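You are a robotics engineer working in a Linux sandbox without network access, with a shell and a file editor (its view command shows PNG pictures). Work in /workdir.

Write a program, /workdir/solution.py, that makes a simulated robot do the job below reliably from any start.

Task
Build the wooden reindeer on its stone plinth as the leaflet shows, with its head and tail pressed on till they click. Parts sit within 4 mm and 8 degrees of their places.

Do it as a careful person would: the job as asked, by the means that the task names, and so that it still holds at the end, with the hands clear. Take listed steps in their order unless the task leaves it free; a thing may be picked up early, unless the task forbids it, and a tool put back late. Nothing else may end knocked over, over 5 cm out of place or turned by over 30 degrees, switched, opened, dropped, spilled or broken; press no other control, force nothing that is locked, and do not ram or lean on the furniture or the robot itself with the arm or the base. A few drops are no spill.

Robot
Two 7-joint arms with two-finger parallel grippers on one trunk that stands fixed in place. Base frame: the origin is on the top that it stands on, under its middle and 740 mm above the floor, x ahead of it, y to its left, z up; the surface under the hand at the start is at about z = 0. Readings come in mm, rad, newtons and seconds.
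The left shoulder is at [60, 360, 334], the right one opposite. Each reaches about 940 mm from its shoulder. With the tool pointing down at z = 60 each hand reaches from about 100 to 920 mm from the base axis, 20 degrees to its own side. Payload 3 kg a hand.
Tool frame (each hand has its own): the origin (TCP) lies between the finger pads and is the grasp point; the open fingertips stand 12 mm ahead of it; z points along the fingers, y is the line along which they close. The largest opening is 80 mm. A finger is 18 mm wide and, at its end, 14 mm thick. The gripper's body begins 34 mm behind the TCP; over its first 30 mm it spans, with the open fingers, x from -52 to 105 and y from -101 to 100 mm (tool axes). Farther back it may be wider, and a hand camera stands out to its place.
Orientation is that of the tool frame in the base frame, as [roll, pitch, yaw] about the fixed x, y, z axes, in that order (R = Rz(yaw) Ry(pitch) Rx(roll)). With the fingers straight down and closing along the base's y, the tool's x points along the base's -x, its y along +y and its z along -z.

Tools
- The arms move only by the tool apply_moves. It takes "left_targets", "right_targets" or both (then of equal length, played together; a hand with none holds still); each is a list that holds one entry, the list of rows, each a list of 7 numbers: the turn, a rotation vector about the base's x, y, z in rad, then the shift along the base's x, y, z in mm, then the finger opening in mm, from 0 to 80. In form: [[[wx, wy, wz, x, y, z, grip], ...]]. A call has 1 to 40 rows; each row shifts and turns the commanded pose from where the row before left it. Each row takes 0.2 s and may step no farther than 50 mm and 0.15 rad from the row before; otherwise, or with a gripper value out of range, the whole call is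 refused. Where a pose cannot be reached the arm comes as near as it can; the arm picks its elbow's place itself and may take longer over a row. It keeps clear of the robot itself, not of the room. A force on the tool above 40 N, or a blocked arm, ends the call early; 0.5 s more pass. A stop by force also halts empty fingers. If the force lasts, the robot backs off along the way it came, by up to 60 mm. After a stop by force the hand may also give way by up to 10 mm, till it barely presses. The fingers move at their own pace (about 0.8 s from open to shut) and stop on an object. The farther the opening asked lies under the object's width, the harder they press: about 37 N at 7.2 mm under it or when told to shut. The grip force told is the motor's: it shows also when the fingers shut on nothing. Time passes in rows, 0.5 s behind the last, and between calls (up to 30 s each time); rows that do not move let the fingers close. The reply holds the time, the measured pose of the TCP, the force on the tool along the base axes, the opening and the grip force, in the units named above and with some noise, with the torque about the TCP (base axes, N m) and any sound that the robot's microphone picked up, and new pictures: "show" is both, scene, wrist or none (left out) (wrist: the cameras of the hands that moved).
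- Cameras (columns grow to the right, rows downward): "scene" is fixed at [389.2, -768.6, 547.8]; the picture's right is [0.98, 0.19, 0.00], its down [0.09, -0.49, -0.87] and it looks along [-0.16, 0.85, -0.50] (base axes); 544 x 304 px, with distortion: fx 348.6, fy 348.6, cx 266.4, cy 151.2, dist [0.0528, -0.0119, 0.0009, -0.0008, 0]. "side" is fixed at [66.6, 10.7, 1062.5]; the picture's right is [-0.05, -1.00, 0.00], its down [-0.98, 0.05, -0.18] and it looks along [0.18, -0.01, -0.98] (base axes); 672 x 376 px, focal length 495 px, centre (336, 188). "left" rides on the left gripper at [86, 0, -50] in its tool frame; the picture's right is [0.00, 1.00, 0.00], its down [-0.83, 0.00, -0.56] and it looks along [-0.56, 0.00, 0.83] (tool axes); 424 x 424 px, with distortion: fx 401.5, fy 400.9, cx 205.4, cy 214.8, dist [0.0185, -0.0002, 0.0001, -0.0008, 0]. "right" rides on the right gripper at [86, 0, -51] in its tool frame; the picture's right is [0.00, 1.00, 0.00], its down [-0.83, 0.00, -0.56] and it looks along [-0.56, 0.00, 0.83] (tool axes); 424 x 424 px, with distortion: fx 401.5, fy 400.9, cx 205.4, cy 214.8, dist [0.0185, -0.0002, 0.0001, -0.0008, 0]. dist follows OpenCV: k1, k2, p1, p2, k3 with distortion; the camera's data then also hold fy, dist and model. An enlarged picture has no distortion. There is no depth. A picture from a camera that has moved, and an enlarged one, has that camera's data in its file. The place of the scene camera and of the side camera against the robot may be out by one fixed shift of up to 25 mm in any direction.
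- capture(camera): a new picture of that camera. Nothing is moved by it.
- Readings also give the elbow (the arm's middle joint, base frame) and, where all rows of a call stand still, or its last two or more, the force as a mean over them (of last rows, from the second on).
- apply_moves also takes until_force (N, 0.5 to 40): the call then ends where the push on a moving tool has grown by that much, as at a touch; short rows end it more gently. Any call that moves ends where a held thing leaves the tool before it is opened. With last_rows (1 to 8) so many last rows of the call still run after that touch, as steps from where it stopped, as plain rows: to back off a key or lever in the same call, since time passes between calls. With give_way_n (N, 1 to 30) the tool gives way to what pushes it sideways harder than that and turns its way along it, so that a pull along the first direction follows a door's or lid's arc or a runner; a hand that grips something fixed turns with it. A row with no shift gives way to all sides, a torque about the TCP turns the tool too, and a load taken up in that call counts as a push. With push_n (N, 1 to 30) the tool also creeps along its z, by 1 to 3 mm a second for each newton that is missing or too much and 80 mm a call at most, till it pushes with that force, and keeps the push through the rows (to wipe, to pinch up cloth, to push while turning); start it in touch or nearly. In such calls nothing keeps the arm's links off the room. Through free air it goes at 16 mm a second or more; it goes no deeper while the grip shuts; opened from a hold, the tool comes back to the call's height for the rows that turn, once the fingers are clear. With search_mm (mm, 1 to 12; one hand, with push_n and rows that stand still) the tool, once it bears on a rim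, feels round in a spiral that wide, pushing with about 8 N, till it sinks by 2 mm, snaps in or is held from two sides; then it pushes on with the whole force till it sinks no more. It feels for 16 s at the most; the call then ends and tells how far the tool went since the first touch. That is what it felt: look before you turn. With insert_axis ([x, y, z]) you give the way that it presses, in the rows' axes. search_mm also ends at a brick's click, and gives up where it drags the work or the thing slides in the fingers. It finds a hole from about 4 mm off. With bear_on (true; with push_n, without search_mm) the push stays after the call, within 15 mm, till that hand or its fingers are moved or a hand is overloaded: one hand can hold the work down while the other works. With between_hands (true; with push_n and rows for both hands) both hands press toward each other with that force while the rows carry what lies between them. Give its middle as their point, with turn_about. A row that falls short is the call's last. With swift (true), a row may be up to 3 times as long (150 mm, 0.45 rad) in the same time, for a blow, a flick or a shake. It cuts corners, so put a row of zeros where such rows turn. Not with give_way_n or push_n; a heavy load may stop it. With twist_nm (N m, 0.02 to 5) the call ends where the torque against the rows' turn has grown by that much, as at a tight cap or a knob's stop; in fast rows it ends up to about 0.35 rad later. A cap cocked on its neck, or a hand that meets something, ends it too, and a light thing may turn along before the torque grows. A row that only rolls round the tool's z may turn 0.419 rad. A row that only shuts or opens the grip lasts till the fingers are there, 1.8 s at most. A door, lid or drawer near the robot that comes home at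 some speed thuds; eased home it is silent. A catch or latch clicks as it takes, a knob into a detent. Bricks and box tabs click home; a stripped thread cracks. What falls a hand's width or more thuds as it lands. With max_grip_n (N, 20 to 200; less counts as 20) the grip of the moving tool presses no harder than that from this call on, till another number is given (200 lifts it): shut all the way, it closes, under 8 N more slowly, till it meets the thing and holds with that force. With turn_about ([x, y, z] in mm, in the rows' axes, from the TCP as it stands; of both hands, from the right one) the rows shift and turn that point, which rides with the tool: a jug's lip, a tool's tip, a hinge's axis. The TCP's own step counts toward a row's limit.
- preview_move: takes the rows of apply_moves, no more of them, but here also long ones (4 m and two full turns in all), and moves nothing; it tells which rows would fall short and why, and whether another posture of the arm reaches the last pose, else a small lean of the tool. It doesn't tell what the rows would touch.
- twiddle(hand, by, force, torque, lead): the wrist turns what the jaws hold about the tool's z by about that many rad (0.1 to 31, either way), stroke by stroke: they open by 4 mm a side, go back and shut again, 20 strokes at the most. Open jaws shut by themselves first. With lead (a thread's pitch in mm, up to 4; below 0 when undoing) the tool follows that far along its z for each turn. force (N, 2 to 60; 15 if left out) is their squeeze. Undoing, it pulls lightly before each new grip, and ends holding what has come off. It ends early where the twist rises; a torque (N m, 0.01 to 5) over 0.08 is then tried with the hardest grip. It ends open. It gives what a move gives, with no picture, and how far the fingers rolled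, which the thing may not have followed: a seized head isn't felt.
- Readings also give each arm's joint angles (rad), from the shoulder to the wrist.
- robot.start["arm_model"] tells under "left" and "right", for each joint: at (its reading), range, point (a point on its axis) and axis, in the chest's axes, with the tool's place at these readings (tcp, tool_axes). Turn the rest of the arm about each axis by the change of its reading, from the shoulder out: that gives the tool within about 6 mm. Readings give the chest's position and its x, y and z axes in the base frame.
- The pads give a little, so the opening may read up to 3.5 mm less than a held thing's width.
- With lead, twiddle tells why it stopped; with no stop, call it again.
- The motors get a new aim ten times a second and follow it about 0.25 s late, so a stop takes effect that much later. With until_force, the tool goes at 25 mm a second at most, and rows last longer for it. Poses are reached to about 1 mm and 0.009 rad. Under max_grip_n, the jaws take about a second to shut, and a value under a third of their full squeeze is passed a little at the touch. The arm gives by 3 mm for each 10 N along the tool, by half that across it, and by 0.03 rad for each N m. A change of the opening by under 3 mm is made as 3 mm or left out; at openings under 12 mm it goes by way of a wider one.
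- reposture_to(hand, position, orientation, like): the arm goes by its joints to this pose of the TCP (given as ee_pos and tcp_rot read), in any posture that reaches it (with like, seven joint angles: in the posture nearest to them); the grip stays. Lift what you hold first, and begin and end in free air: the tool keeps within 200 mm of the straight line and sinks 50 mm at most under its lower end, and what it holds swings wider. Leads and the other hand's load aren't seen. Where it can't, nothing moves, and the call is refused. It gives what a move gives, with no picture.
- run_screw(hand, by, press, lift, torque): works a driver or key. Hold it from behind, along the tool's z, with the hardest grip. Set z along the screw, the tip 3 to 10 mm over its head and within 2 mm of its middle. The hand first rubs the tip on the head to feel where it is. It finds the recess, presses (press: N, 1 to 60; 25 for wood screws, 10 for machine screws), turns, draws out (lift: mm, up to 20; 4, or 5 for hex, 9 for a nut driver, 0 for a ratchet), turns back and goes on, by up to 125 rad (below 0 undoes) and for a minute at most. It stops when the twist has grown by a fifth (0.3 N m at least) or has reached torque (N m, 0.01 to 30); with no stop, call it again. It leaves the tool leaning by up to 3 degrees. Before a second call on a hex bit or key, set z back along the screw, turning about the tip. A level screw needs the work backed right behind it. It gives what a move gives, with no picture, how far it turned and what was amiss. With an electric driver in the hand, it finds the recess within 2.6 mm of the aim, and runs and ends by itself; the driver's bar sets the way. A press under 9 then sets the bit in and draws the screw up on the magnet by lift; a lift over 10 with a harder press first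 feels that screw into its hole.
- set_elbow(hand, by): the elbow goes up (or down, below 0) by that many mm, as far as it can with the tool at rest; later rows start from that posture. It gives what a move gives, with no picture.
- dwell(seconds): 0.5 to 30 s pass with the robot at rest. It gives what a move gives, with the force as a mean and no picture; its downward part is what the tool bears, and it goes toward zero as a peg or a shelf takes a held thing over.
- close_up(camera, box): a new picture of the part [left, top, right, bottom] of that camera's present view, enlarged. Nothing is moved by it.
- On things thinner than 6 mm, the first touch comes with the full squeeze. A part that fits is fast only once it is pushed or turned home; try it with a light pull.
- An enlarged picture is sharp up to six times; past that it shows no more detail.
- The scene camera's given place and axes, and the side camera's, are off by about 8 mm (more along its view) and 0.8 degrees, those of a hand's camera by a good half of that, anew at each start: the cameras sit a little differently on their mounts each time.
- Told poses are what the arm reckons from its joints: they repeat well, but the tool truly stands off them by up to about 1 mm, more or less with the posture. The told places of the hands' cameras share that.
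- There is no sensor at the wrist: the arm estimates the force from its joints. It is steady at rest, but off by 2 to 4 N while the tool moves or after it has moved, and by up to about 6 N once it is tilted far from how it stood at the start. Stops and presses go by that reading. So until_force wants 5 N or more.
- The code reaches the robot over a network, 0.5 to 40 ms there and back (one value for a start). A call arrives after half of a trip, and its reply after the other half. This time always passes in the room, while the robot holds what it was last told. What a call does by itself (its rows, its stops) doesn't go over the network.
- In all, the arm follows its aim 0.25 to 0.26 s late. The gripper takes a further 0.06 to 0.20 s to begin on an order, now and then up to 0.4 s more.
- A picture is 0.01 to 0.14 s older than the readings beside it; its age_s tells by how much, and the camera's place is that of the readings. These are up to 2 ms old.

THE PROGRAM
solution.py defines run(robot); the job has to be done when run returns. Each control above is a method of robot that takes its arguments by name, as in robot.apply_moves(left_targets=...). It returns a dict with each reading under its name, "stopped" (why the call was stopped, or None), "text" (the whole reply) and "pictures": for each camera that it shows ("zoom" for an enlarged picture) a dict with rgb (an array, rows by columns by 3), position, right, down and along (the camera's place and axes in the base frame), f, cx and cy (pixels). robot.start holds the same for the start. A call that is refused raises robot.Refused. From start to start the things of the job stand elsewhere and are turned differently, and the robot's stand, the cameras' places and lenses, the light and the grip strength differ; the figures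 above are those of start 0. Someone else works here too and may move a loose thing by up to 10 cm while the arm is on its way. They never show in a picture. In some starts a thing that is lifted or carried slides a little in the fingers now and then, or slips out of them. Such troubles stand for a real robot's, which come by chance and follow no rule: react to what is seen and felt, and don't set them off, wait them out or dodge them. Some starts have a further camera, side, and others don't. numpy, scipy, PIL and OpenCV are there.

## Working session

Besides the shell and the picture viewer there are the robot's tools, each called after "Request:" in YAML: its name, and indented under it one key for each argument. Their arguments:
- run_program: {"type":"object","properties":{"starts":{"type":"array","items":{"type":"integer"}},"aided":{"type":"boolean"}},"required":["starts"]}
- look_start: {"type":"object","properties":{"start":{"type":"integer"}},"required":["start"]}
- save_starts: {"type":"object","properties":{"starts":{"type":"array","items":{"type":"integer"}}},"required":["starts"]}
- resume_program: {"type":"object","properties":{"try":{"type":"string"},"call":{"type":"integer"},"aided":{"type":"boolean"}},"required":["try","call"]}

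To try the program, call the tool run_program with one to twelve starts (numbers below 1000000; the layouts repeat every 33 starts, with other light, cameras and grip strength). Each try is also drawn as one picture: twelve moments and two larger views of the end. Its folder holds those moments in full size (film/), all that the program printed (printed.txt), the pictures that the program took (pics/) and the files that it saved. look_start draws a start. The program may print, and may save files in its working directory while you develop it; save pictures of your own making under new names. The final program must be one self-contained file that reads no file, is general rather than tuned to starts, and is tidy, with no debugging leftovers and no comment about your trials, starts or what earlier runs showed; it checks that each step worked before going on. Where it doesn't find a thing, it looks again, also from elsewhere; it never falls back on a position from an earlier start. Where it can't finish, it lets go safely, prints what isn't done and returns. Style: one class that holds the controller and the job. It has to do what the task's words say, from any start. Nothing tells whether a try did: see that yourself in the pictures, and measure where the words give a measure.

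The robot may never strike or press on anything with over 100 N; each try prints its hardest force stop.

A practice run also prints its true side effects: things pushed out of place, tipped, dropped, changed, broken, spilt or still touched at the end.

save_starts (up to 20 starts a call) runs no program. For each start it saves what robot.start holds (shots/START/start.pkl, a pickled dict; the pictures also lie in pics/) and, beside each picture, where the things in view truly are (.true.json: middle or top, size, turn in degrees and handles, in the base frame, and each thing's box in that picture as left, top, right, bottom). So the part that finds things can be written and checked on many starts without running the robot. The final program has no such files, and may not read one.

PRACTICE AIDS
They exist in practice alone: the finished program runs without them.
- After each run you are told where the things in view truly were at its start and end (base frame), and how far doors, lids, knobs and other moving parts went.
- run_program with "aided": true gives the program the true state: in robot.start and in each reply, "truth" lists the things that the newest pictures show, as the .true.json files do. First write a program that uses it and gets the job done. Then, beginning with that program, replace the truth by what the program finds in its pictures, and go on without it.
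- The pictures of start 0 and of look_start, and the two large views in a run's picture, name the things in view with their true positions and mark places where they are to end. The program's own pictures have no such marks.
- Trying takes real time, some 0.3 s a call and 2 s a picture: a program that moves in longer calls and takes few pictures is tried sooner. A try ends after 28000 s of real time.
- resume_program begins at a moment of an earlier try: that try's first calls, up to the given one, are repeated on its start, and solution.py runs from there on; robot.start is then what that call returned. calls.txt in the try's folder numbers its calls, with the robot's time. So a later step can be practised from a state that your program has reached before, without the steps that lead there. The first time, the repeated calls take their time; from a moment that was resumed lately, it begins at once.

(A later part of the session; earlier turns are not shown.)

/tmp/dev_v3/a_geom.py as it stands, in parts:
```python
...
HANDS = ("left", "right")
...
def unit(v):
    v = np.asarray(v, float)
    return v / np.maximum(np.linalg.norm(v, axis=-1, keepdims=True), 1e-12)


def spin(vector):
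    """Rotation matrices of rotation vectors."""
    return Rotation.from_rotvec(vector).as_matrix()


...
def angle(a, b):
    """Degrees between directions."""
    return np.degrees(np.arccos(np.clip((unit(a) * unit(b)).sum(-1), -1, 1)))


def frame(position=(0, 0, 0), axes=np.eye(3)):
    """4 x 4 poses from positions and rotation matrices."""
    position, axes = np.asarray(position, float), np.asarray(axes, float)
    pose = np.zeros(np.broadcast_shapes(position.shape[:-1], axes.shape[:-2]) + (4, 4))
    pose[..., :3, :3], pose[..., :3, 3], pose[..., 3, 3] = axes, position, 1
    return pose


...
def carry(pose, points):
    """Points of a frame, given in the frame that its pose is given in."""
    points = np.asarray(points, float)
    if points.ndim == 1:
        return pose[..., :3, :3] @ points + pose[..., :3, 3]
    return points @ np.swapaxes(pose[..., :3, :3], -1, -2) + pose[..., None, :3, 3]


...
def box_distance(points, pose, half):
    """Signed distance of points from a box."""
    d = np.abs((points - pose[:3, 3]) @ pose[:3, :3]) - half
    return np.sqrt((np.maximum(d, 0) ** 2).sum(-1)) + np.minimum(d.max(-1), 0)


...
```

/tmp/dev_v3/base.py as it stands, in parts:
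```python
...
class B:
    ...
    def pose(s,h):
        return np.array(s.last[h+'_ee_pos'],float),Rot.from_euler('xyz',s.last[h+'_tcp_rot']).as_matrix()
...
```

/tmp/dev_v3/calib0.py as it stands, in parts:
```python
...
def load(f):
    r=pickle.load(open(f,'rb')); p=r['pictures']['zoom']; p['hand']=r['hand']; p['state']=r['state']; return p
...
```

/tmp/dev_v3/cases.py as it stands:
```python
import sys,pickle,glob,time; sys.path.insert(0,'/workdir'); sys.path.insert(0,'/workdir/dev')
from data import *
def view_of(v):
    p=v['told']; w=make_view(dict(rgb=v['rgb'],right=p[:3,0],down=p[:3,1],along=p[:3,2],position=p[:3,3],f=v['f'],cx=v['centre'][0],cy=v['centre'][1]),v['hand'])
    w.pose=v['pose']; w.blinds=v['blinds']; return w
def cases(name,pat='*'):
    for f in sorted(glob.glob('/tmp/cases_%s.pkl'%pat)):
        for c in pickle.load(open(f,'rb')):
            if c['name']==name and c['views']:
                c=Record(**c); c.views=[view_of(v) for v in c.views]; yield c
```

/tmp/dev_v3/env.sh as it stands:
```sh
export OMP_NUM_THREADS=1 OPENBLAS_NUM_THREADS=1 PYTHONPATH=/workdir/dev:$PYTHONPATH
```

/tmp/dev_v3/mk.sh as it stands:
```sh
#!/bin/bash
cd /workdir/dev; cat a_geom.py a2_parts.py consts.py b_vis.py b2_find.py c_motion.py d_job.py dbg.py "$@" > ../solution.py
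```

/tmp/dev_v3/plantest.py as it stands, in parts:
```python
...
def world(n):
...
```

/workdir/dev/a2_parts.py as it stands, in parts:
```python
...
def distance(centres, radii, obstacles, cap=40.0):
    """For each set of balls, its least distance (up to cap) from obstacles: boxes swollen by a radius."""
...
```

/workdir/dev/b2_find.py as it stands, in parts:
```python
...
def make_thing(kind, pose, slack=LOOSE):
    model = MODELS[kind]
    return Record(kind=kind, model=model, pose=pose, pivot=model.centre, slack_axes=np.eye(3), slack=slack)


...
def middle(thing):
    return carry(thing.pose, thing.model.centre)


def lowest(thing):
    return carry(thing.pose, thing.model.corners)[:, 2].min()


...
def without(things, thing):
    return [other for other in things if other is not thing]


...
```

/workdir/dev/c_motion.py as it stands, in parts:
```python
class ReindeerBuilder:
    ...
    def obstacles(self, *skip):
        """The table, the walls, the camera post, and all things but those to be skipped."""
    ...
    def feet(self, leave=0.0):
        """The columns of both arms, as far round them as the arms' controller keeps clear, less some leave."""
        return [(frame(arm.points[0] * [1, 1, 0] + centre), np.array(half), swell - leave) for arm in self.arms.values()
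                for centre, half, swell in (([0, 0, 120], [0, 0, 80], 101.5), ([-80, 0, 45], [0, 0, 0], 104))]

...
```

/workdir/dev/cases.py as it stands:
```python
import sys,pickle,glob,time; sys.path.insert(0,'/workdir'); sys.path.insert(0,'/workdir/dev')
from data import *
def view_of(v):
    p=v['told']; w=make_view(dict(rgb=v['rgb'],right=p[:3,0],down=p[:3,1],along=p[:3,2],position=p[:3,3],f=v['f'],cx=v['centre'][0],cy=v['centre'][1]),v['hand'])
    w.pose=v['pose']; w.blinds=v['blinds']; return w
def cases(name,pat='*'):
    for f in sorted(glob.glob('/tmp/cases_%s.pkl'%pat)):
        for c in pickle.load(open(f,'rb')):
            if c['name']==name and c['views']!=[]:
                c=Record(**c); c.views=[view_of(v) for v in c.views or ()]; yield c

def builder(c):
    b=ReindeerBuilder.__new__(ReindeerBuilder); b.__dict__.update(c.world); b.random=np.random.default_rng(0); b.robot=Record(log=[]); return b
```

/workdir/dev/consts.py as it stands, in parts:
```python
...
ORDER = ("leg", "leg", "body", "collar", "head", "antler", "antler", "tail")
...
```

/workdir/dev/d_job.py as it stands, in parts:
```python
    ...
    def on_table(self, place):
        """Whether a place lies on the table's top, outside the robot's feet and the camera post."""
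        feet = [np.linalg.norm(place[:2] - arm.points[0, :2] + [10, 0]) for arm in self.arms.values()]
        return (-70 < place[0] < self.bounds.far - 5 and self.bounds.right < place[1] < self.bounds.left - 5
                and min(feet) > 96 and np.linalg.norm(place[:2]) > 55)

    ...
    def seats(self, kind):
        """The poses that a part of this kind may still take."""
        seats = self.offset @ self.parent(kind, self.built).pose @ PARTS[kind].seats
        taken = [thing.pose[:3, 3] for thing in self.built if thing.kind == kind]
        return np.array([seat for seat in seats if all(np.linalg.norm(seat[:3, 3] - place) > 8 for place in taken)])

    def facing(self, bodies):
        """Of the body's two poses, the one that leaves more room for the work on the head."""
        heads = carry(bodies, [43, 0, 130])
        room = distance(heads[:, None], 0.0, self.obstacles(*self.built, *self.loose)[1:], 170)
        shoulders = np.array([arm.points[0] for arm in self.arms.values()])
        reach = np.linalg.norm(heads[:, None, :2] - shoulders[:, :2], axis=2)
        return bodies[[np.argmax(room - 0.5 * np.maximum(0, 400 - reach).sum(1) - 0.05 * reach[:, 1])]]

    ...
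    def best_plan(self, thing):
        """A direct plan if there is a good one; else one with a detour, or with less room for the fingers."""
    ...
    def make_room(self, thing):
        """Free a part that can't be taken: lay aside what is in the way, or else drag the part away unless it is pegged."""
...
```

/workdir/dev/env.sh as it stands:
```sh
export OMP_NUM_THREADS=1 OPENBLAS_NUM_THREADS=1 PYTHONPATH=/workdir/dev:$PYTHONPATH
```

```bash
cd /workdir; . dev/env.sh; sleep 420; cat /tmp/r1.txt /tmp/r2.txt /tmp/r3.txt; ls -la /tmp/cases_017*; python3 dev/sum.py 017_start152 | tail -30
```

```text
ENDED BY  b.build()
         ~~~~~~~^^
  File "/workdir/runs/017_start154/solution.py", line 1933, in build
    raise RuntimeError(f"the {kind} could not be fitted")
RuntimeError: the head could not be fitted

017_start154 181 470 470  b.build()
         ~~~~~~~^^
  File "/workdir/runs/017_start154/solution.py", line 1933, in build
    raise RuntimeError(f"the {kind} could not be fitted")
RuntimeError: the head could not be fitted

017_start160 237 673 673 668 fit_part: DONE tail mid [364.8  20.7 140.2] rel [-48.  -0.  40.] yaw -3.7 tilt 0.0 t=1158
 (14s)
-rw-r--r-- 1 agent agent 56875814 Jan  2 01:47 /tmp/cases_017_start154.pkl
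-rw-r--r-- 1 agent agent 86021949 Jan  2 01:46 /tmp/cases_017_start160.pkl
561 drag DRAG 
561 fit_part antler FALSE (7s)
566 best_plan None (5s)
566 blocker None 
569 touch None 
569 drag DRAG 
569 fit_part antler FALSE (6s)
574 best_plan None (5s)
574 blocker None 
577 touch None 
577 drag DRAG 
577 fit_part antler FALSE (7s)
583 best_plan None (5s)
583 blocker None 
586 touch None 
586 drag DRAG 
586 fit_part antler FALSE (7s)
591 best_plan None (5s)
591 blocker None 
594 touch None 
594 drag DRAG 
594 fit_part antler FALSE (7s)
599 best_plan None (5s)
599 blocker None 
602 touch None 
602 drag DRAG 
602 fit_part antler FALSE (6s)
raise RuntimeError(f"the {kind} could not be fitted")
RuntimeError: the antler could not be fitted
real 1129 cpu 276
```

```bash
cd /workdir; . dev/env.sh; cat /tmp/r3.txt; ls -la /tmp/cases_017*; ps aux | grep replay | head -3; cat dev/data.py
```

```text
ENDED BY .build()
         ~~~~~~~^^
  File "/workdir/runs/017_start152/solution.py", line 1933, in build
    raise RuntimeError(f"the {kind} could not be fitted")
RuntimeError: the antler could not be fitted

017_start152 240 602 602 .build()
         ~~~~~~~^^
  File "/workdir/runs/017_start152/solution.py", line 1933, in build
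    raise RuntimeError(f"the {kind} could not be fitted")
RuntimeError: the antler could not be fitted

-rw-r--r-- 1 agent agent 79289034 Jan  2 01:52 /tmp/cases_017_start152.pkl
-rw-r--r-- 1 agent agent 56875814 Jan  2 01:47 /tmp/cases_017_start154.pkl
-rw-r--r-- 1 agent agent 86021949 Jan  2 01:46 /tmp/cases_017_start160.pkl
agent     6035  0.0  0.0   4320  2640 ?        S    02:00   0:00 grep replay
import pickle,glob,json,sys,re
sys.path.insert(0,'/workdir')
from solution import *
import solution as S
np.set_printoptions(suppress=True,precision=2,linewidth=200)
NAMES={'stone plinth':'plinth','leg pair':'leg','reindeer body':'body','red collar':'collar','antler':'antler','reindeer head':'head','white tail':'tail','second reindeer parts board':'board','first reindeer parts board':'board'}
def truth(n):
    th={}
    for f in glob.glob(f'/workdir/shots/{n%33}/pics/*.true.json'):
        for t in json.load(open(f))['things']:
            if t['name'] in NAMES: th[(t['name'],tuple(t['centre']))]=dict(t,kind=NAMES[t['name']])
    return th
def surveys():
    for d in sorted(glob.glob('/workdir/runs/009_start*')+glob.glob('/workdir/runs/010_start*')):
        n=int(d.split('start')[1]); vs=[]
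        for v in pickle.load(open(d+'/views.pkl','rb')):
            p=v['told']
            w=make_view(dict(rgb=v['rgb'],right=p[:3,0],down=p[:3,1],along=p[:3,2],position=p[:3,3],f=v['f'],cx=v['centre'][0],cy=v['centre'][1]),v['hand'])
            w.blinds=[(hand_shape(g,m>1.5),t,m) for g,t,m in v['blinds']]; vs.append(w)
        th=truth(n)
        for c in pickle.load(open(d+'/log.pkl','rb')):
            if isinstance(c[2],dict) and 'truth' in c[2]:
                for t in c[2]['truth']:
                    if t['name'] in NAMES: th[(t['name'],tuple(t['centre']))]=dict(t,kind=NAMES[t['name']])
        yield n,d,vs,list(th.values())
def draw(view,things,s=1.0,col=(255,255,0)):
    im=cv2.resize(view.rgb[...,::-1],None,fx=s,fy=s,interpolation=cv2.INTER_CUBIC)
    for t in things:
        l=outline(view,t.model,t.pose,[(o.model,o.pose,-.2) for o in things if o is not t])
        for u in l.pixels: cv2.circle(im,tuple(np.round(((u+.5)*s-.5)*16).astype(int)),6,col,-1,cv2.LINE_AA,4)
    return im
def save(ims,cols,out='/tmp/m.png'):
    ims=list(ims); ims+=[np.zeros_like(ims[0])]*(-len(ims)%cols)
    cv2.imwrite(out,np.vstack([np.hstack(ims[k:k+cols]) for k in range(0,len(ims),cols)]))
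def calibrated():
    cal={c[0]:c for c in pickle.load(open('/tmp/cal.pkl','rb'))}
    for n,d,vs,th in surveys():
        c=cal[n]
        for v,p in zip(vs,c[1]): v.pose=p
        yield n,vs,th,c[2],make_thing('plinth',c[3]),[make_thing('board',b) for b in c[4]],Record(**c[5])
```

```bash
cd /workdir; . dev/env.sh; ./dev/mk.sh; cat > /tmp/u1.py <<'E'
from cases import *
for pat in ('017_start154','017_start152','017_start160'):
    last=None
    for c in cases('best_plan',pat):
        b=builder(c); t=b.loose[c.index]
        if c.result is None and (last is None or np.linalg.norm(middle(t)-last)>3):
            last=middle(t)
            print(pat,c.call,t.kind,middle(t).round(),'down',(-t.pose[2,:3]).round(2),'x',t.pose[:3,0].round(2),'z',t.pose[:3,2].round(2))
            print('   bounds',b.bounds.far,b.bounds.left,b.bounds.right,'sheet',b.sheet.pose[:3,3].round(),'boards',[(x.pose[:2,3].round(),round(np.degrees(np.arctan2(x.pose[1,0],x.pose[0,0])))) for x in b.boards],'plinth',b.built[0].pose[:2,3].round())
E
python3 /tmp/u1.py; python3 dev/sum.py 017_start154 | sed -n 1,40p
```

```text
017_start154 359 head [651.  78.  16.] down [ 0.01 -0.01  1.  ] x [-0.99  0.11 -0.01] z [ 0.01  0.01 -1.  ]
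   bounds 714.0 714.0 -486.0 sheet [518. 350.   0.] boards [(array([ 355., -194.]), 99), (array([340., 401.]), 88)] plinth [330.  82.]
017_start152 501 antler [ 173. -333.    4.] down [1.   0.02 0.01] x [ 0.   -0.02 -1.  ] z [ 0.86  0.51 -0.01]
   bounds 722.0 562.0 -634.0 sheet [522. 226.   0.] boards [(array([323., 290.]), 74), (array([ 345., -379.]), 82)] plinth [394. -56.]
017_start160 345 head [ 299. -309.   36.] down [ 0.35  0.92 -0.18] x [-0.13 -0.93 -0.35] z [ 0.96 -0.2   0.18]
   bounds 730.0 606.0 -594.0 sheet [494. 306.   0.] boards [(array([ 342., -312.]), 87), (array([343., 271.]), 0)] plinth [385. -22.]
017_start160 359 head [ 296. -326.   36.] down [ 0.35  0.92 -0.17] x [-0.11 -0.93 -0.35] z [ 0.97 -0.17  0.17]
   bounds 730.0 606.0 -594.0 sheet [494. 306.   0.] boards [(array([ 342., -312.]), 87), (array([343., 271.]), 0)] plinth [385. -22.]
017_start160 373 head [ 284. -351.   36.] down [ 0.35  0.92 -0.17] x [-0.1  -0.93 -0.35] z [ 0.97 -0.17  0.17]
   bounds 730.0 606.0 -594.0 sheet [494. 306.   0.] boards [(array([ 342., -312.]), 87), (array([343., 271.]), 0)] plinth [385. -22.]
017_start160 388 head [ 281. -369.   36.] down [ 0.35  0.92 -0.17] x [-0.02 -0.94 -0.35] z [ 0.98 -0.09  0.17]
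   bounds 730.0 606.0 -594.0 sheet [494. 306.   0.] boards [(array([ 342., -312.]), 87), (array([343., 271.]), 0)] plinth [385. -22.]
017_start160 415 head [ 277. -396.   36.] down [ 0.35  0.92 -0.17] x [-0.02 -0.94 -0.35] z [ 0.98 -0.09  0.17]
   bounds 730.0 606.0 -594.0 sheet [494. 306.   0.] boards [(array([ 342., -312.]), 87), (array([343., 271.]), 0)] plinth [385. -22.]
== 017_start154
SABOTAGE leg [238. 321. 159.]
117 travel FAILED right [ 0.81 0.04 0.28 2.49 -0.11 0.35 0.21] 
117 carry_over FAILED 
119 fit_part leg FALSE (3s)
SABOTAGE head [350. -90. 172.]
293 travel FAILED left [ 0.49 -0.06 0.27 2.37 0.06 1.09 0.13] 
293 carry_over FAILED 
295 fit_part head FALSE (3s)
309 best_plan DETOUR right cost 21.4 w 69 hold [16.5 -8.8 12.7] slant 23 45
328 lay_down laid at [590. 4. 17.] 
328 fit_part head FALSE (36s)
336 best_plan DETOUR right cost 13.6 w 34 hold [11.1 0. 11.2] slant 30 60
342 pick False gap 45.7 force [-1.3 -0.3 2.8] shift [0. 0. 0.] agree [0.09] 
342 fit_part head FALSE (10s)
359 best_plan None (15s)
359 blocker None 
363 touch None 
363 drag DRAG 
363 fit_part head FALSE (26s)
369 best_plan None (15s)
369 blocker None 
374 touch None 
374 drag DRAG 
374 fit_part head FALSE (17s)
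381 best_plan None (15s)
381 blocker None 
386 touch None 
386 drag DRAG 
386 fit_part head FALSE (17s)
392 best_plan None (15s)
392 blocker None 
397 touch None 
397 drag DRAG 
397 fit_part head FALSE (17s)
403 best_plan None (15s)
403 blocker None 
407 touch None 
407 drag DRAG 
407 fit_part head FALSE (17s)
```

```bash
cd /workdir; ls runs | tr '\n' ' '; for d in runs/01[1-7]_*; do [ -f $d/trace.txt ] && echo "$d: $(grep -c 'left the tool' $d/trace.txt) slips; $(grep -A12 'left the tool' $d/trace.txt | grep -m3 -o 'fit_part: [a-z]* FALSE' | tr '\n' ' ')"; done
```

```text
010_start10 010_start12 010_start24 010_start26 010_start28 010_start30 010_start31 010_start7 012_start26 013_start67 013_start68 013_start69 013_start77 015_start101 015_start102 015_start114 015_start117 016_start134 016_start135 016_start147 016_start150 017_start152 017_start154 017_start158 017_start160 runs/012_start26: 1 slips; fit_part: body FALSE fit_part: body FALSE 
runs/013_start67: 0 slips; 
runs/013_start68: 2 slips; fit_part: tail FALSE 
runs/013_start69: 0 slips; 
runs/013_start77: 2 slips; fit_part: leg FALSE 
runs/015_start101: 1 slips; fit_part: leg FALSE 
runs/015_start102: 6 slips; fit_part: body FALSE fit_part: body FALSE fit_part: tail FALSE 
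runs/015_start114: 0 slips; 
runs/015_start117: 3 slips; fit_part: leg FALSE 
runs/016_start134: 0 slips; 
runs/016_start135: 0 slips; 
runs/016_start147: 2 slips; fit_part: leg FALSE fit_part: head FALSE 
runs/016_start150: 0 slips; 
runs/017_start152: 0 slips; 
runs/017_start154: 0 slips; 
runs/017_start158: 0 slips; 
runs/017_start160: 0 slips; 
```

```bash
cd /workdir; for d in runs/01[2-7]_*; do [ -f $d/trace.txt ] && grep -q 'left the tool' $d/trace.txt && { echo == $d; awk '/inspect: True/{last=$0} /left the tool/{print "  BEFORE", substr(last,1,110); print "  ", substr($0,1,60); w=1; next} w&&/inspect: True/{print "  AFTER ", substr($0,1,110); w=0}' $d/trace.txt | sed 's/  */ /g'; }; done 2>/dev/null | head -120
```

```text
== runs/012_start26
 BEFORE 136 inspect: True left body mid [362.7 310.9 59.7] [362.7 311.4 18.2] yaw -5.0 tilt 0.6 agree [0.47 0.56] 
 STOP 152 apply_moves stopped in row 4 (right hand): the
 AFTER 194 inspect: True left body mid [360.5 308.5 60.2] [360.6 308.9 18.7] yaw -5.4 tilt 0.5 agree [0.59 0.69] 
== runs/013_start68
 BEFORE 518 inspect: True right tail mid [ 339.2 -488.4 8.4] [ 331.6 -486.1 8.8] yaw 110.5 tilt 93.1 agree [0.59
 STOP 529 reposture_to stopped (right hand): the held th
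 BEFORE 518 inspect: True right tail mid [ 339.2 -488.4 8.4] [ 331.6 -486.1 8.8] yaw 110.5 tilt 93.1 agree [0.59
 NOTE 529 [('stopped (right hand)', 'the held thing left
 AFTER 545 inspect: True right tail mid [ 237.6 -339.2 26.2] [ 232.5 -345.4 26.6] yaw -96.4 tilt 93.3 agree [0.63
== runs/013_start77
 BEFORE 73 inspect: True right leg mid [ 589.7 -425.1 8.2] [ 589.5 -460.1 7.6] yaw 60.3 tilt 89.1 agree [0.53 0.
 STOP 84 reposture_to stopped (right hand): the held thi
 BEFORE 73 inspect: True right leg mid [ 589.7 -425.1 8.2] [ 589.5 -460.1 7.6] yaw 60.3 tilt 89.1 agree [0.53 0.
 NOTE 84 [('heard', 'thud'), ('stopped (right hand)', 't
 AFTER 131 inspect: True right leg mid [ 537.1 -534. 8.3] [ 541.6 -499.3 7.5] yaw -88.3 tilt 88.7 agree [0.43 
== runs/015_start101
 BEFORE 119 inspect: True left leg mid [260.8 186.9 54.5] [260.9 187. 19.5] yaw 90.4 tilt 0.2 agree [0.75] 
 STOP 132 apply_moves stopped in row 5 (right hand): the
 AFTER 138 inspect: True left leg mid [260.6 186.2 53.5] [260.6 186.3 18.5] yaw 91.1 tilt 0.1 agree [0.76] 
== runs/015_start102
 BEFORE 156 inspect: True left body mid [412.8 177.8 60.9] [412.7 177.6 19.4] yaw -53.5 tilt 0.3 agree [0.75] 
 STOP 172 reposture_to stopped (right hand): the held th
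 BEFORE 156 inspect: True left body mid [412.8 177.8 60.9] [412.7 177.6 19.4] yaw -53.5 tilt 0.3 agree [0.75] 
 NOTE 172 [('heard', 'thud'), ('stopped (right hand)', '
 AFTER 179 inspect: True left body mid [428.2 248.7 60.9] [428.3 248.6 19.4] yaw -72.0 tilt 0.1 agree [0.62] 
 BEFORE 179 inspect: True left body mid [428.2 248.7 60.9] [428.3 248.6 19.4] yaw -72.0 tilt 0.1 agree [0.62] 
 STOP 193 reposture_to stopped (right hand): the held th
 BEFORE 179 inspect: True left body mid [428.2 248.7 60.9] [428.3 248.6 19.4] yaw -72.0 tilt 0.1 agree [0.62] 
 NOTE 193 [('stopped (right hand)', 'the held thing left
 AFTER 201 inspect: True left body mid [399.5 229.5 61. ] [399.6 229.3 19.5] yaw -87.8 tilt 0.3 agree [0.79] 
 BEFORE 503 inspect: True right tail mid [ 429.7 -185.7 10.7] [ 422.7 -181.9 11.1] yaw -157.0 tilt 93.2 agree [0.8
 STOP 515 reposture_to stopped (right hand): the held th
 BEFORE 503 inspect: True right tail mid [ 429.7 -185.7 10.7] [ 422.7 -181.9 11.1] yaw -157.0 tilt 93.2 agree [0.8
 NOTE 515 [('heard', 'thud'), ('stopped (right hand)', '
 AFTER 521 inspect: True right tail mid [ 586.7 -287.7 10.1] [ 587.1 -279.7 10.6] yaw 58.7 tilt 93.0 agree [0.83]
== runs/015_start117
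 BEFORE 59 inspect: True left leg mid [ 88.6 220.1 9.3] [ 83.3 185.5 8.7] yaw 67.1 tilt 89.0 agree [0.82] (6s)
 STOP 72 reposture_to stopped (right hand): the held thi
 BEFORE 59 inspect: True left leg mid [ 88.6 220.1 9.3] [ 83.3 185.5 8.7] yaw 67.1 tilt 89.0 agree [0.82] (6s)
 NOTE 72 [('heard', 'thud'), ('stopped (right hand)', 't
 AFTER 78 inspect: True left leg mid [318.6 148.2 9.9] [283.9 143.5 9.4] yaw 0.5 tilt 89.1 agree [0.60] (9s)
 BEFORE 91 inspect: True left body mid [496.6 130.6 23.3] [488.4 171.3 23.5] yaw -168.6 tilt 90.3 agree [0.80] (16s)
 STOP 110 apply_moves stopped in row 7 (right hand): the
== runs/016_start147
 BEFORE 93 inspect: True right leg mid [ 570.9 -121.4 9.7] [ 596.6 -145.2 8.9] yaw 136.3 tilt 88.8 agree [0.80] 
 STOP 105 apply_moves stopped in row 4 (right hand): the
 AFTER 112 inspect: True right leg mid [ 575.6 -112. 10.4] [ 606. -129.3 9.7] yaw 148.6 tilt 88.9 agree [0.82]
 BEFORE 313 inspect: True right head mid [ 257.3 -349.4 33.4] [ 261.5 -333.5 17.1] yaw -105.3 tilt 0.4 agree [0.74
 STOP 326 apply_moves stopped in row 5 (left hand): the 
 AFTER 335 inspect: True right head mid [ 257.8 -348. 34.4] [ 261.8 -332.2 18. ] yaw -104.1 tilt 0.5 agree [0.74
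```

```bash
cd /workdir; . dev/env.sh; ls shots | tr '\n' ' '; cat > dev/dropgen.py <<'E'
"""Makes test poses: parts dropped with a small rigid-body simulation."""
from plantest import *
def stage(n,k):
    b=world(n); b.offset=np.eye(4)
    for j,kind in enumerate(ORDER[:k+1]):
        thing=min((t for t in b.loose if t.kind==kind),key=lambda t:t.pose[2,2])
        if j==k: return b,thing
        b.loose=without(b.loose,thing); seats=b.seats(kind)
        b.built.append(make_thing(kind,b.facing(seats)[0] if kind=='body' else seats[0]))
def drop(b,thing,place,rng):
    m=thing.model; bulk=[s for s in m.solids if not s.paint]
    vol=np.array([ConvexHull(s.points).volume for s in bulk]); com=vol@[s.points.mean(0) for s in bulk]/vol.sum()
    pts=np.vstack([m.corners,m.skin])-com; inertia=0.5*(np.vstack([s.points for s in bulk])-com).var(0).sum()
    obs=[o for o in b.obstacles(thing)[1:]+b.feet(22) if box_distance(np.r_[place,30],o[0],o[1])-o[2]<m.radius+110]
    R=Rotation.random(random_state=rng).as_matrix(); p=np.r_[place,m.radius+25]
    if distance((pts@R.T+p)[None],0.,obs)[0]<1: return None
    v=np.r_[rng.normal(size=2)*120,-200]; w=rng.normal(size=3)*4; dt=5e-4
    for it in range(2600):
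        r=pts@R.T; x=r+p; F=np.zeros(3); T=np.zeros(3); ds=[-x[:,2]]; ns=[np.tile(Z,(len(x),1))]; rs=[r]
        for pose,half,sw in obs:
            if box_distance(p,pose,half)-sw>m.radius*1.5: continue
            d=sw-box_distance(x,pose,half); i=d>0
            if i.any():
                g=np.stack([box_distance(x[i]+.01*e,pose,half)+d[i]-sw for e in np.eye(3)],1)
                ds.append(d[i]); ns.append(unit(g)); rs.append(r[i])
        d,nn,r=np.concatenate(ds),np.vstack(ns),np.vstack(rs); i=d>0
        if i.any():
            d,nn,r=d[i],nn[i],r[i]; u=v+np.cross(w,r); un=(u*nn).sum(1); ut=u-un[:,None]*nn; s=len(d)**-.75
            fn=np.maximum(0,s*(9e4*d-150*un)); sp=np.linalg.norm(ut,axis=1)+1e-9
            f=fn[:,None]*nn-np.minimum(.7*fn,300*s*sp)[:,None]*ut/sp[:,None]; F=f.sum(0); T=np.cross(r,f).sum(0)-8*inertia*w
        v=v+dt*(F-9810*Z); w=w+dt*T/inertia; p=p+dt*v; R=spin(dt*w)@R
        if it>300 and i.any() and np.linalg.norm(v)<1.5 and np.linalg.norm(w)<.05: break
    return frame(p-R@com,R)
if __name__=='__main__':
    seed=int(sys.argv[1]); rng=np.random.default_rng(seed); out=[]; ns=[int(x) for x in __import__('os').listdir('/workdir/shots') if int(x)<33]
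    while len(out)<int(sys.argv[2]):
        n=int(rng.choice(ns)); k=[0,1,2,3,4,4,5,6,7][len(out)%9]; b,t=stage(n,k); s=rng.random()
        place=(1-s)*middle(t)[:2]+s*b.built[0].pose[:2,3]+rng.normal(size=2)*75
        if not b.on_table(place): continue
        pose=drop(b,t,place,rng)
        if pose is not None and np.isfinite(pose).all() and 0<carry(pose,t.model.centre)[2]<100: out.append((n,k,pose))
    pickle.dump(out,open('/workdir/dev/drops%d.pkl'%seed,'wb'))
E
(time python3 dev/dropgen.py 1 135) > /tmp/g1.txt 2>&1 & (time python3 dev/dropgen.py 2 135) > /tmp/g2.txt 2>&1; wait; cat /tmp/g1.txt /tmp/g2.txt
```

```text
0 1 10 11 12 13 14 15 16 17 18 19 2 20 21 22 23 24 25 26 27 28 29 3 30 31 32 4 5 6 7 8 9 
real	0m39.630s
user	0m38.981s
sys	0m0.478s

real	0m34.931s
user	0m33.980s
sys	0m0.506s
```

```bash
cd /workdir; . dev/env.sh; ls dev/drops*; cat > dev/droptest.py <<'E'
"""Plans (without a robot) from dropped poses; prints the steps needed."""
from dropgen import *
class Dry(ReindeerBuilder):
    def inspect(s,t,*a): return True
    def make_way(s,h): pass
    def jaws(s,h,o): s.state=dict(s.state,**{h+'_finger_gap':o}); s.opening[h]=o
    def move(s,h,goal,*a,**k): s.aim[h]=goal; return True
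    def lower(s,*a): return True
    def in_reach(s,*a): return True
    def tool(s,h): return s.aim[h]
    def travel(s,h,q,pose=None): s.aim[h]=pose; s.note+=' T%s%.0f'%(h[0],angle(pose[:3,2],-Z)); return True
    def lay_aside(s,t,plan): s.note+=' lay(%s %s%.0f)'%(t.kind[:2],plan.hand[0],plan.cost); t.pose=plan.goal
def trial(n,k,pose,most=8):
    b,t=stage(n,k); t.pose=pose; b.__class__=Dry; b.note=''
    for h in HANDS: b.state[h+'_grip_force']=0; b.load[h]=None
    for step in range(most):
        plan=b.best_plan(t)
        if plan is None:
            before=b.note; b.make_room(t)
            if b.note==before: return False,b.note+' STUCK'
        elif plan.final: return True,b.note+' go(%s%.0f)'%(plan.hand[0],plan.cost)
        else: b.lay_aside(t,plan)
    return False,b.note+' ENDLESS'
def describe(n,k,pose):
    t=make_thing(ORDER[k],pose); return 'n%d %s at %s low %.0f down %s'%(n,t.kind,middle(t).round(),lowest(t),(-pose[2,:3]).round(2))
if __name__=='__main__':
    cs=pickle.load(open('/workdir/dev/drops%s.pkl'%sys.argv[1],'rb'))
    for i in map(int,sys.argv[2:]) if sys.argv[2:] else range(len(cs)):
        t0=time.time(); ok,note=trial(*cs[i]); print('OK ' if ok else 'BAD',sys.argv[1],i,describe(*cs[i]),note,'%.0fs'%(time.time()-t0),flush=True)
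E
nohup python3 dev/droptest.py 1 > /tmp/d1.txt 2>&1 &
cd /workdir; . dev/env.sh; nohup python3 dev/droptest.py 2 > /tmp/d2.txt 2>&1 &
sleep 240; cat /tmp/d1.txt | cut -c1-170 | head -50
```

```text
dev/drops1.pkl
dev/drops2.pkl
OK  1 0 n19 leg at [443. 118.  29.] low 19 down [1.   0.07 0.02]  go(l5) 2s
OK  1 1 n29 leg at [314. 124.  22.] low -0 down [ 0.2   0.98 -0.  ]  Tr0 Tr0 Tr0 Tr0 Tr0 go(l4) 44s
OK  1 2 n5 body at [379. 235.  36.] low -0 down [ 0.    0.87 -0.49]  go(r5) 1s
OK  1 3 n20 collar at [ 294. -528.    6.] low -0 down [-0. -0.  1.]  go(r3) 9s
OK  1 4 n19 head at [457. -93.  34.] low 18 down [ 0.01 -0.   -1.  ]  go(l0) 2s
OK  1 5 n18 head at [ 308. -181.   34.] low 18 down [ 0.02 -0.    1.  ]  lay(an r1) lay(he l10) go(r4) 35s
OK  1 6 n32 antler at [380. -88.  14.] low -0 down [0.96 0.08 0.28]  go(l8) 4s
OK  1 7 n11 antler at [ 313. -108.   21.] low -0 down [ 0.84 -0.49 -0.22]  Tl0 go(l5) 6s
OK  1 8 n8 tail at [ 514. -141.    8.] low -0 down [-0.99  0.11  0.05]  go(l5) 5s
BAD 1 9 n20 leg at [287.  -9.  18.] low -0 down [ 0.76 -0.64  0.  ]  Tl0 Tl0 Tl0 Tl0 Tl0 Tl0 Tl0 Tl0 ENDLESS 76s
BAD 1 10 n7 leg at [173. 306.   7.] low -0 down [ 1.   -0.   -0.02]  STUCK 9s
OK  1 11 n15 body at [343. 142.  19.] low -0 down [ 0.   -0.98  0.2 ]  go(l8) 9s
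OK  1 12 n2 collar at [ 263. -125.    6.] low -0 down [0. 0. 1.]  go(l2) 9s
OK  1 13 n24 head at [ 336. -127.   34.] low -0 down [-0.67  0.03  0.74]  lay(he l7) go(l4) 10s
```

```bash
cd /workdir; sleep 540; wc -l /tmp/d1.txt /tmp/d2.txt; grep -h BAD /tmp/d1.txt /tmp/d2.txt | cut -c1-170
```

```text
  50 /tmp/d1.txt
  52 /tmp/d2.txt
 102 total
BAD 1 9 n20 leg at [287.  -9.  18.] low -0 down [ 0.76 -0.64  0.  ]  Tl0 Tl0 Tl0 Tl0 Tl0 Tl0 Tl0 Tl0 ENDLESS 76s
BAD 1 10 n7 leg at [173. 306.   7.] low -0 down [ 1.   -0.   -0.02]  STUCK 9s
BAD 1 14 n7 head at [366. -51.  38.] low 22 down [0.01 0.   1.  ]  STUCK 19s
BAD 1 23 n14 head at [ 179. -223.   17.] low -0 down [ 0.34 -0.92 -0.18]  Tl0 Tl0 Tl0 Tl0 Tl0 Tl0 Tl0 Tl0 ENDLESS 148s
BAD 1 40 n26 head at [ 204. -106.   17.] low -0 down [ 0.34 -0.92 -0.19]  Tl0 Tl0 Tl0 Tl0 Tl0 Tl0 Tl0 Tl0 ENDLESS 151s
BAD 1 41 n3 head at [ 228. -165.   17.] low -0 down [ 0.34 -0.92 -0.18]  Tl0 Tl0 Tl0 Tl0 Tl0 Tl0 Tl0 Tl0 ENDLESS 142s
BAD 1 45 n10 leg at [ 352. -160.   16.] low -0 down [0.97 0.02 0.22]  Tl0 Tl0 Tl0 Tr0 Tr0 Tr0 Tr0 Tr0 ENDLESS 74s
BAD 1 46 n32 leg at [353. 172.  29.] low -0 down [-0.13  0.95  0.28]  Tr0 Tr0 Tr0 Tr0 Tr0 Tr0 Tr0 Tr0 ENDLESS 73s
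BAD 2 1 n9 leg at [448. 107.  16.] low -0 down [0.91 0.42 0.03]  Tl0 Tl0 Tr0 Tr0 Tr0 Tr0 Tr0 Tr0 ENDLESS 63s
BAD 2 4 n25 head at [ 307. -184.   16.] low -0 down [ 0.02 -0.    1.  ]  Tl0 Tl0 Tl0 Tl0 Tl0 Tl0 Tl0 Tl0 ENDLESS 152s
BAD 2 5 n14 head at [267. -80.  56.] low 22 down [-1.  0.  0.]  STUCK 20s
BAD 2 13 n8 head at [ 244. -142.   35.] low 18 down [ 0.34  0.92 -0.19]  Tl0 Tl0 Tl0 Tl0 Tl0 Tl0 Tl0 Tl0 ENDLESS 146s
BAD 2 26 n23 tail at [297. -96.  30.] low 22 down [-0.41  0.91  0.05]  STUCK 21s
BAD 2 31 n29 head at [  27. -212.   16.] low -0 down [ 0.  0. -1.]  STUCK 19s
BAD 2 33 n29 antler at [ 321. -115.   18.] low -0 down [-0.44  0.88 -0.16]  Tr20 Tr20 STUCK 21s
BAD 2 35 n8 tail at [315.  70.  13.] low -0 down [ 0.81  0.24 -0.53]  STUCK 16s
BAD 2 40 n15 head at [ 298. -163.   16.] low -0 down [ 0.02 -0.    1.  ]  Tl0 Tl0 Tl0 Tl0 Tl0 Tl0 Tl0 Tl0 ENDLESS 149s
BAD 2 50 n23 head at [ 289. -411.   34.] low 18 down [ 0.02 -0.    1.  ]  lay(an r1) Tl0 Tl0 Tl0 Tl0 Tl0 Tr0 Tr0 ENDLESS 160s
BAD 2 51 n6 antler at [329. -46.   3.] low -0 down [1.   0.01 0.01]  STUCK 7s
```

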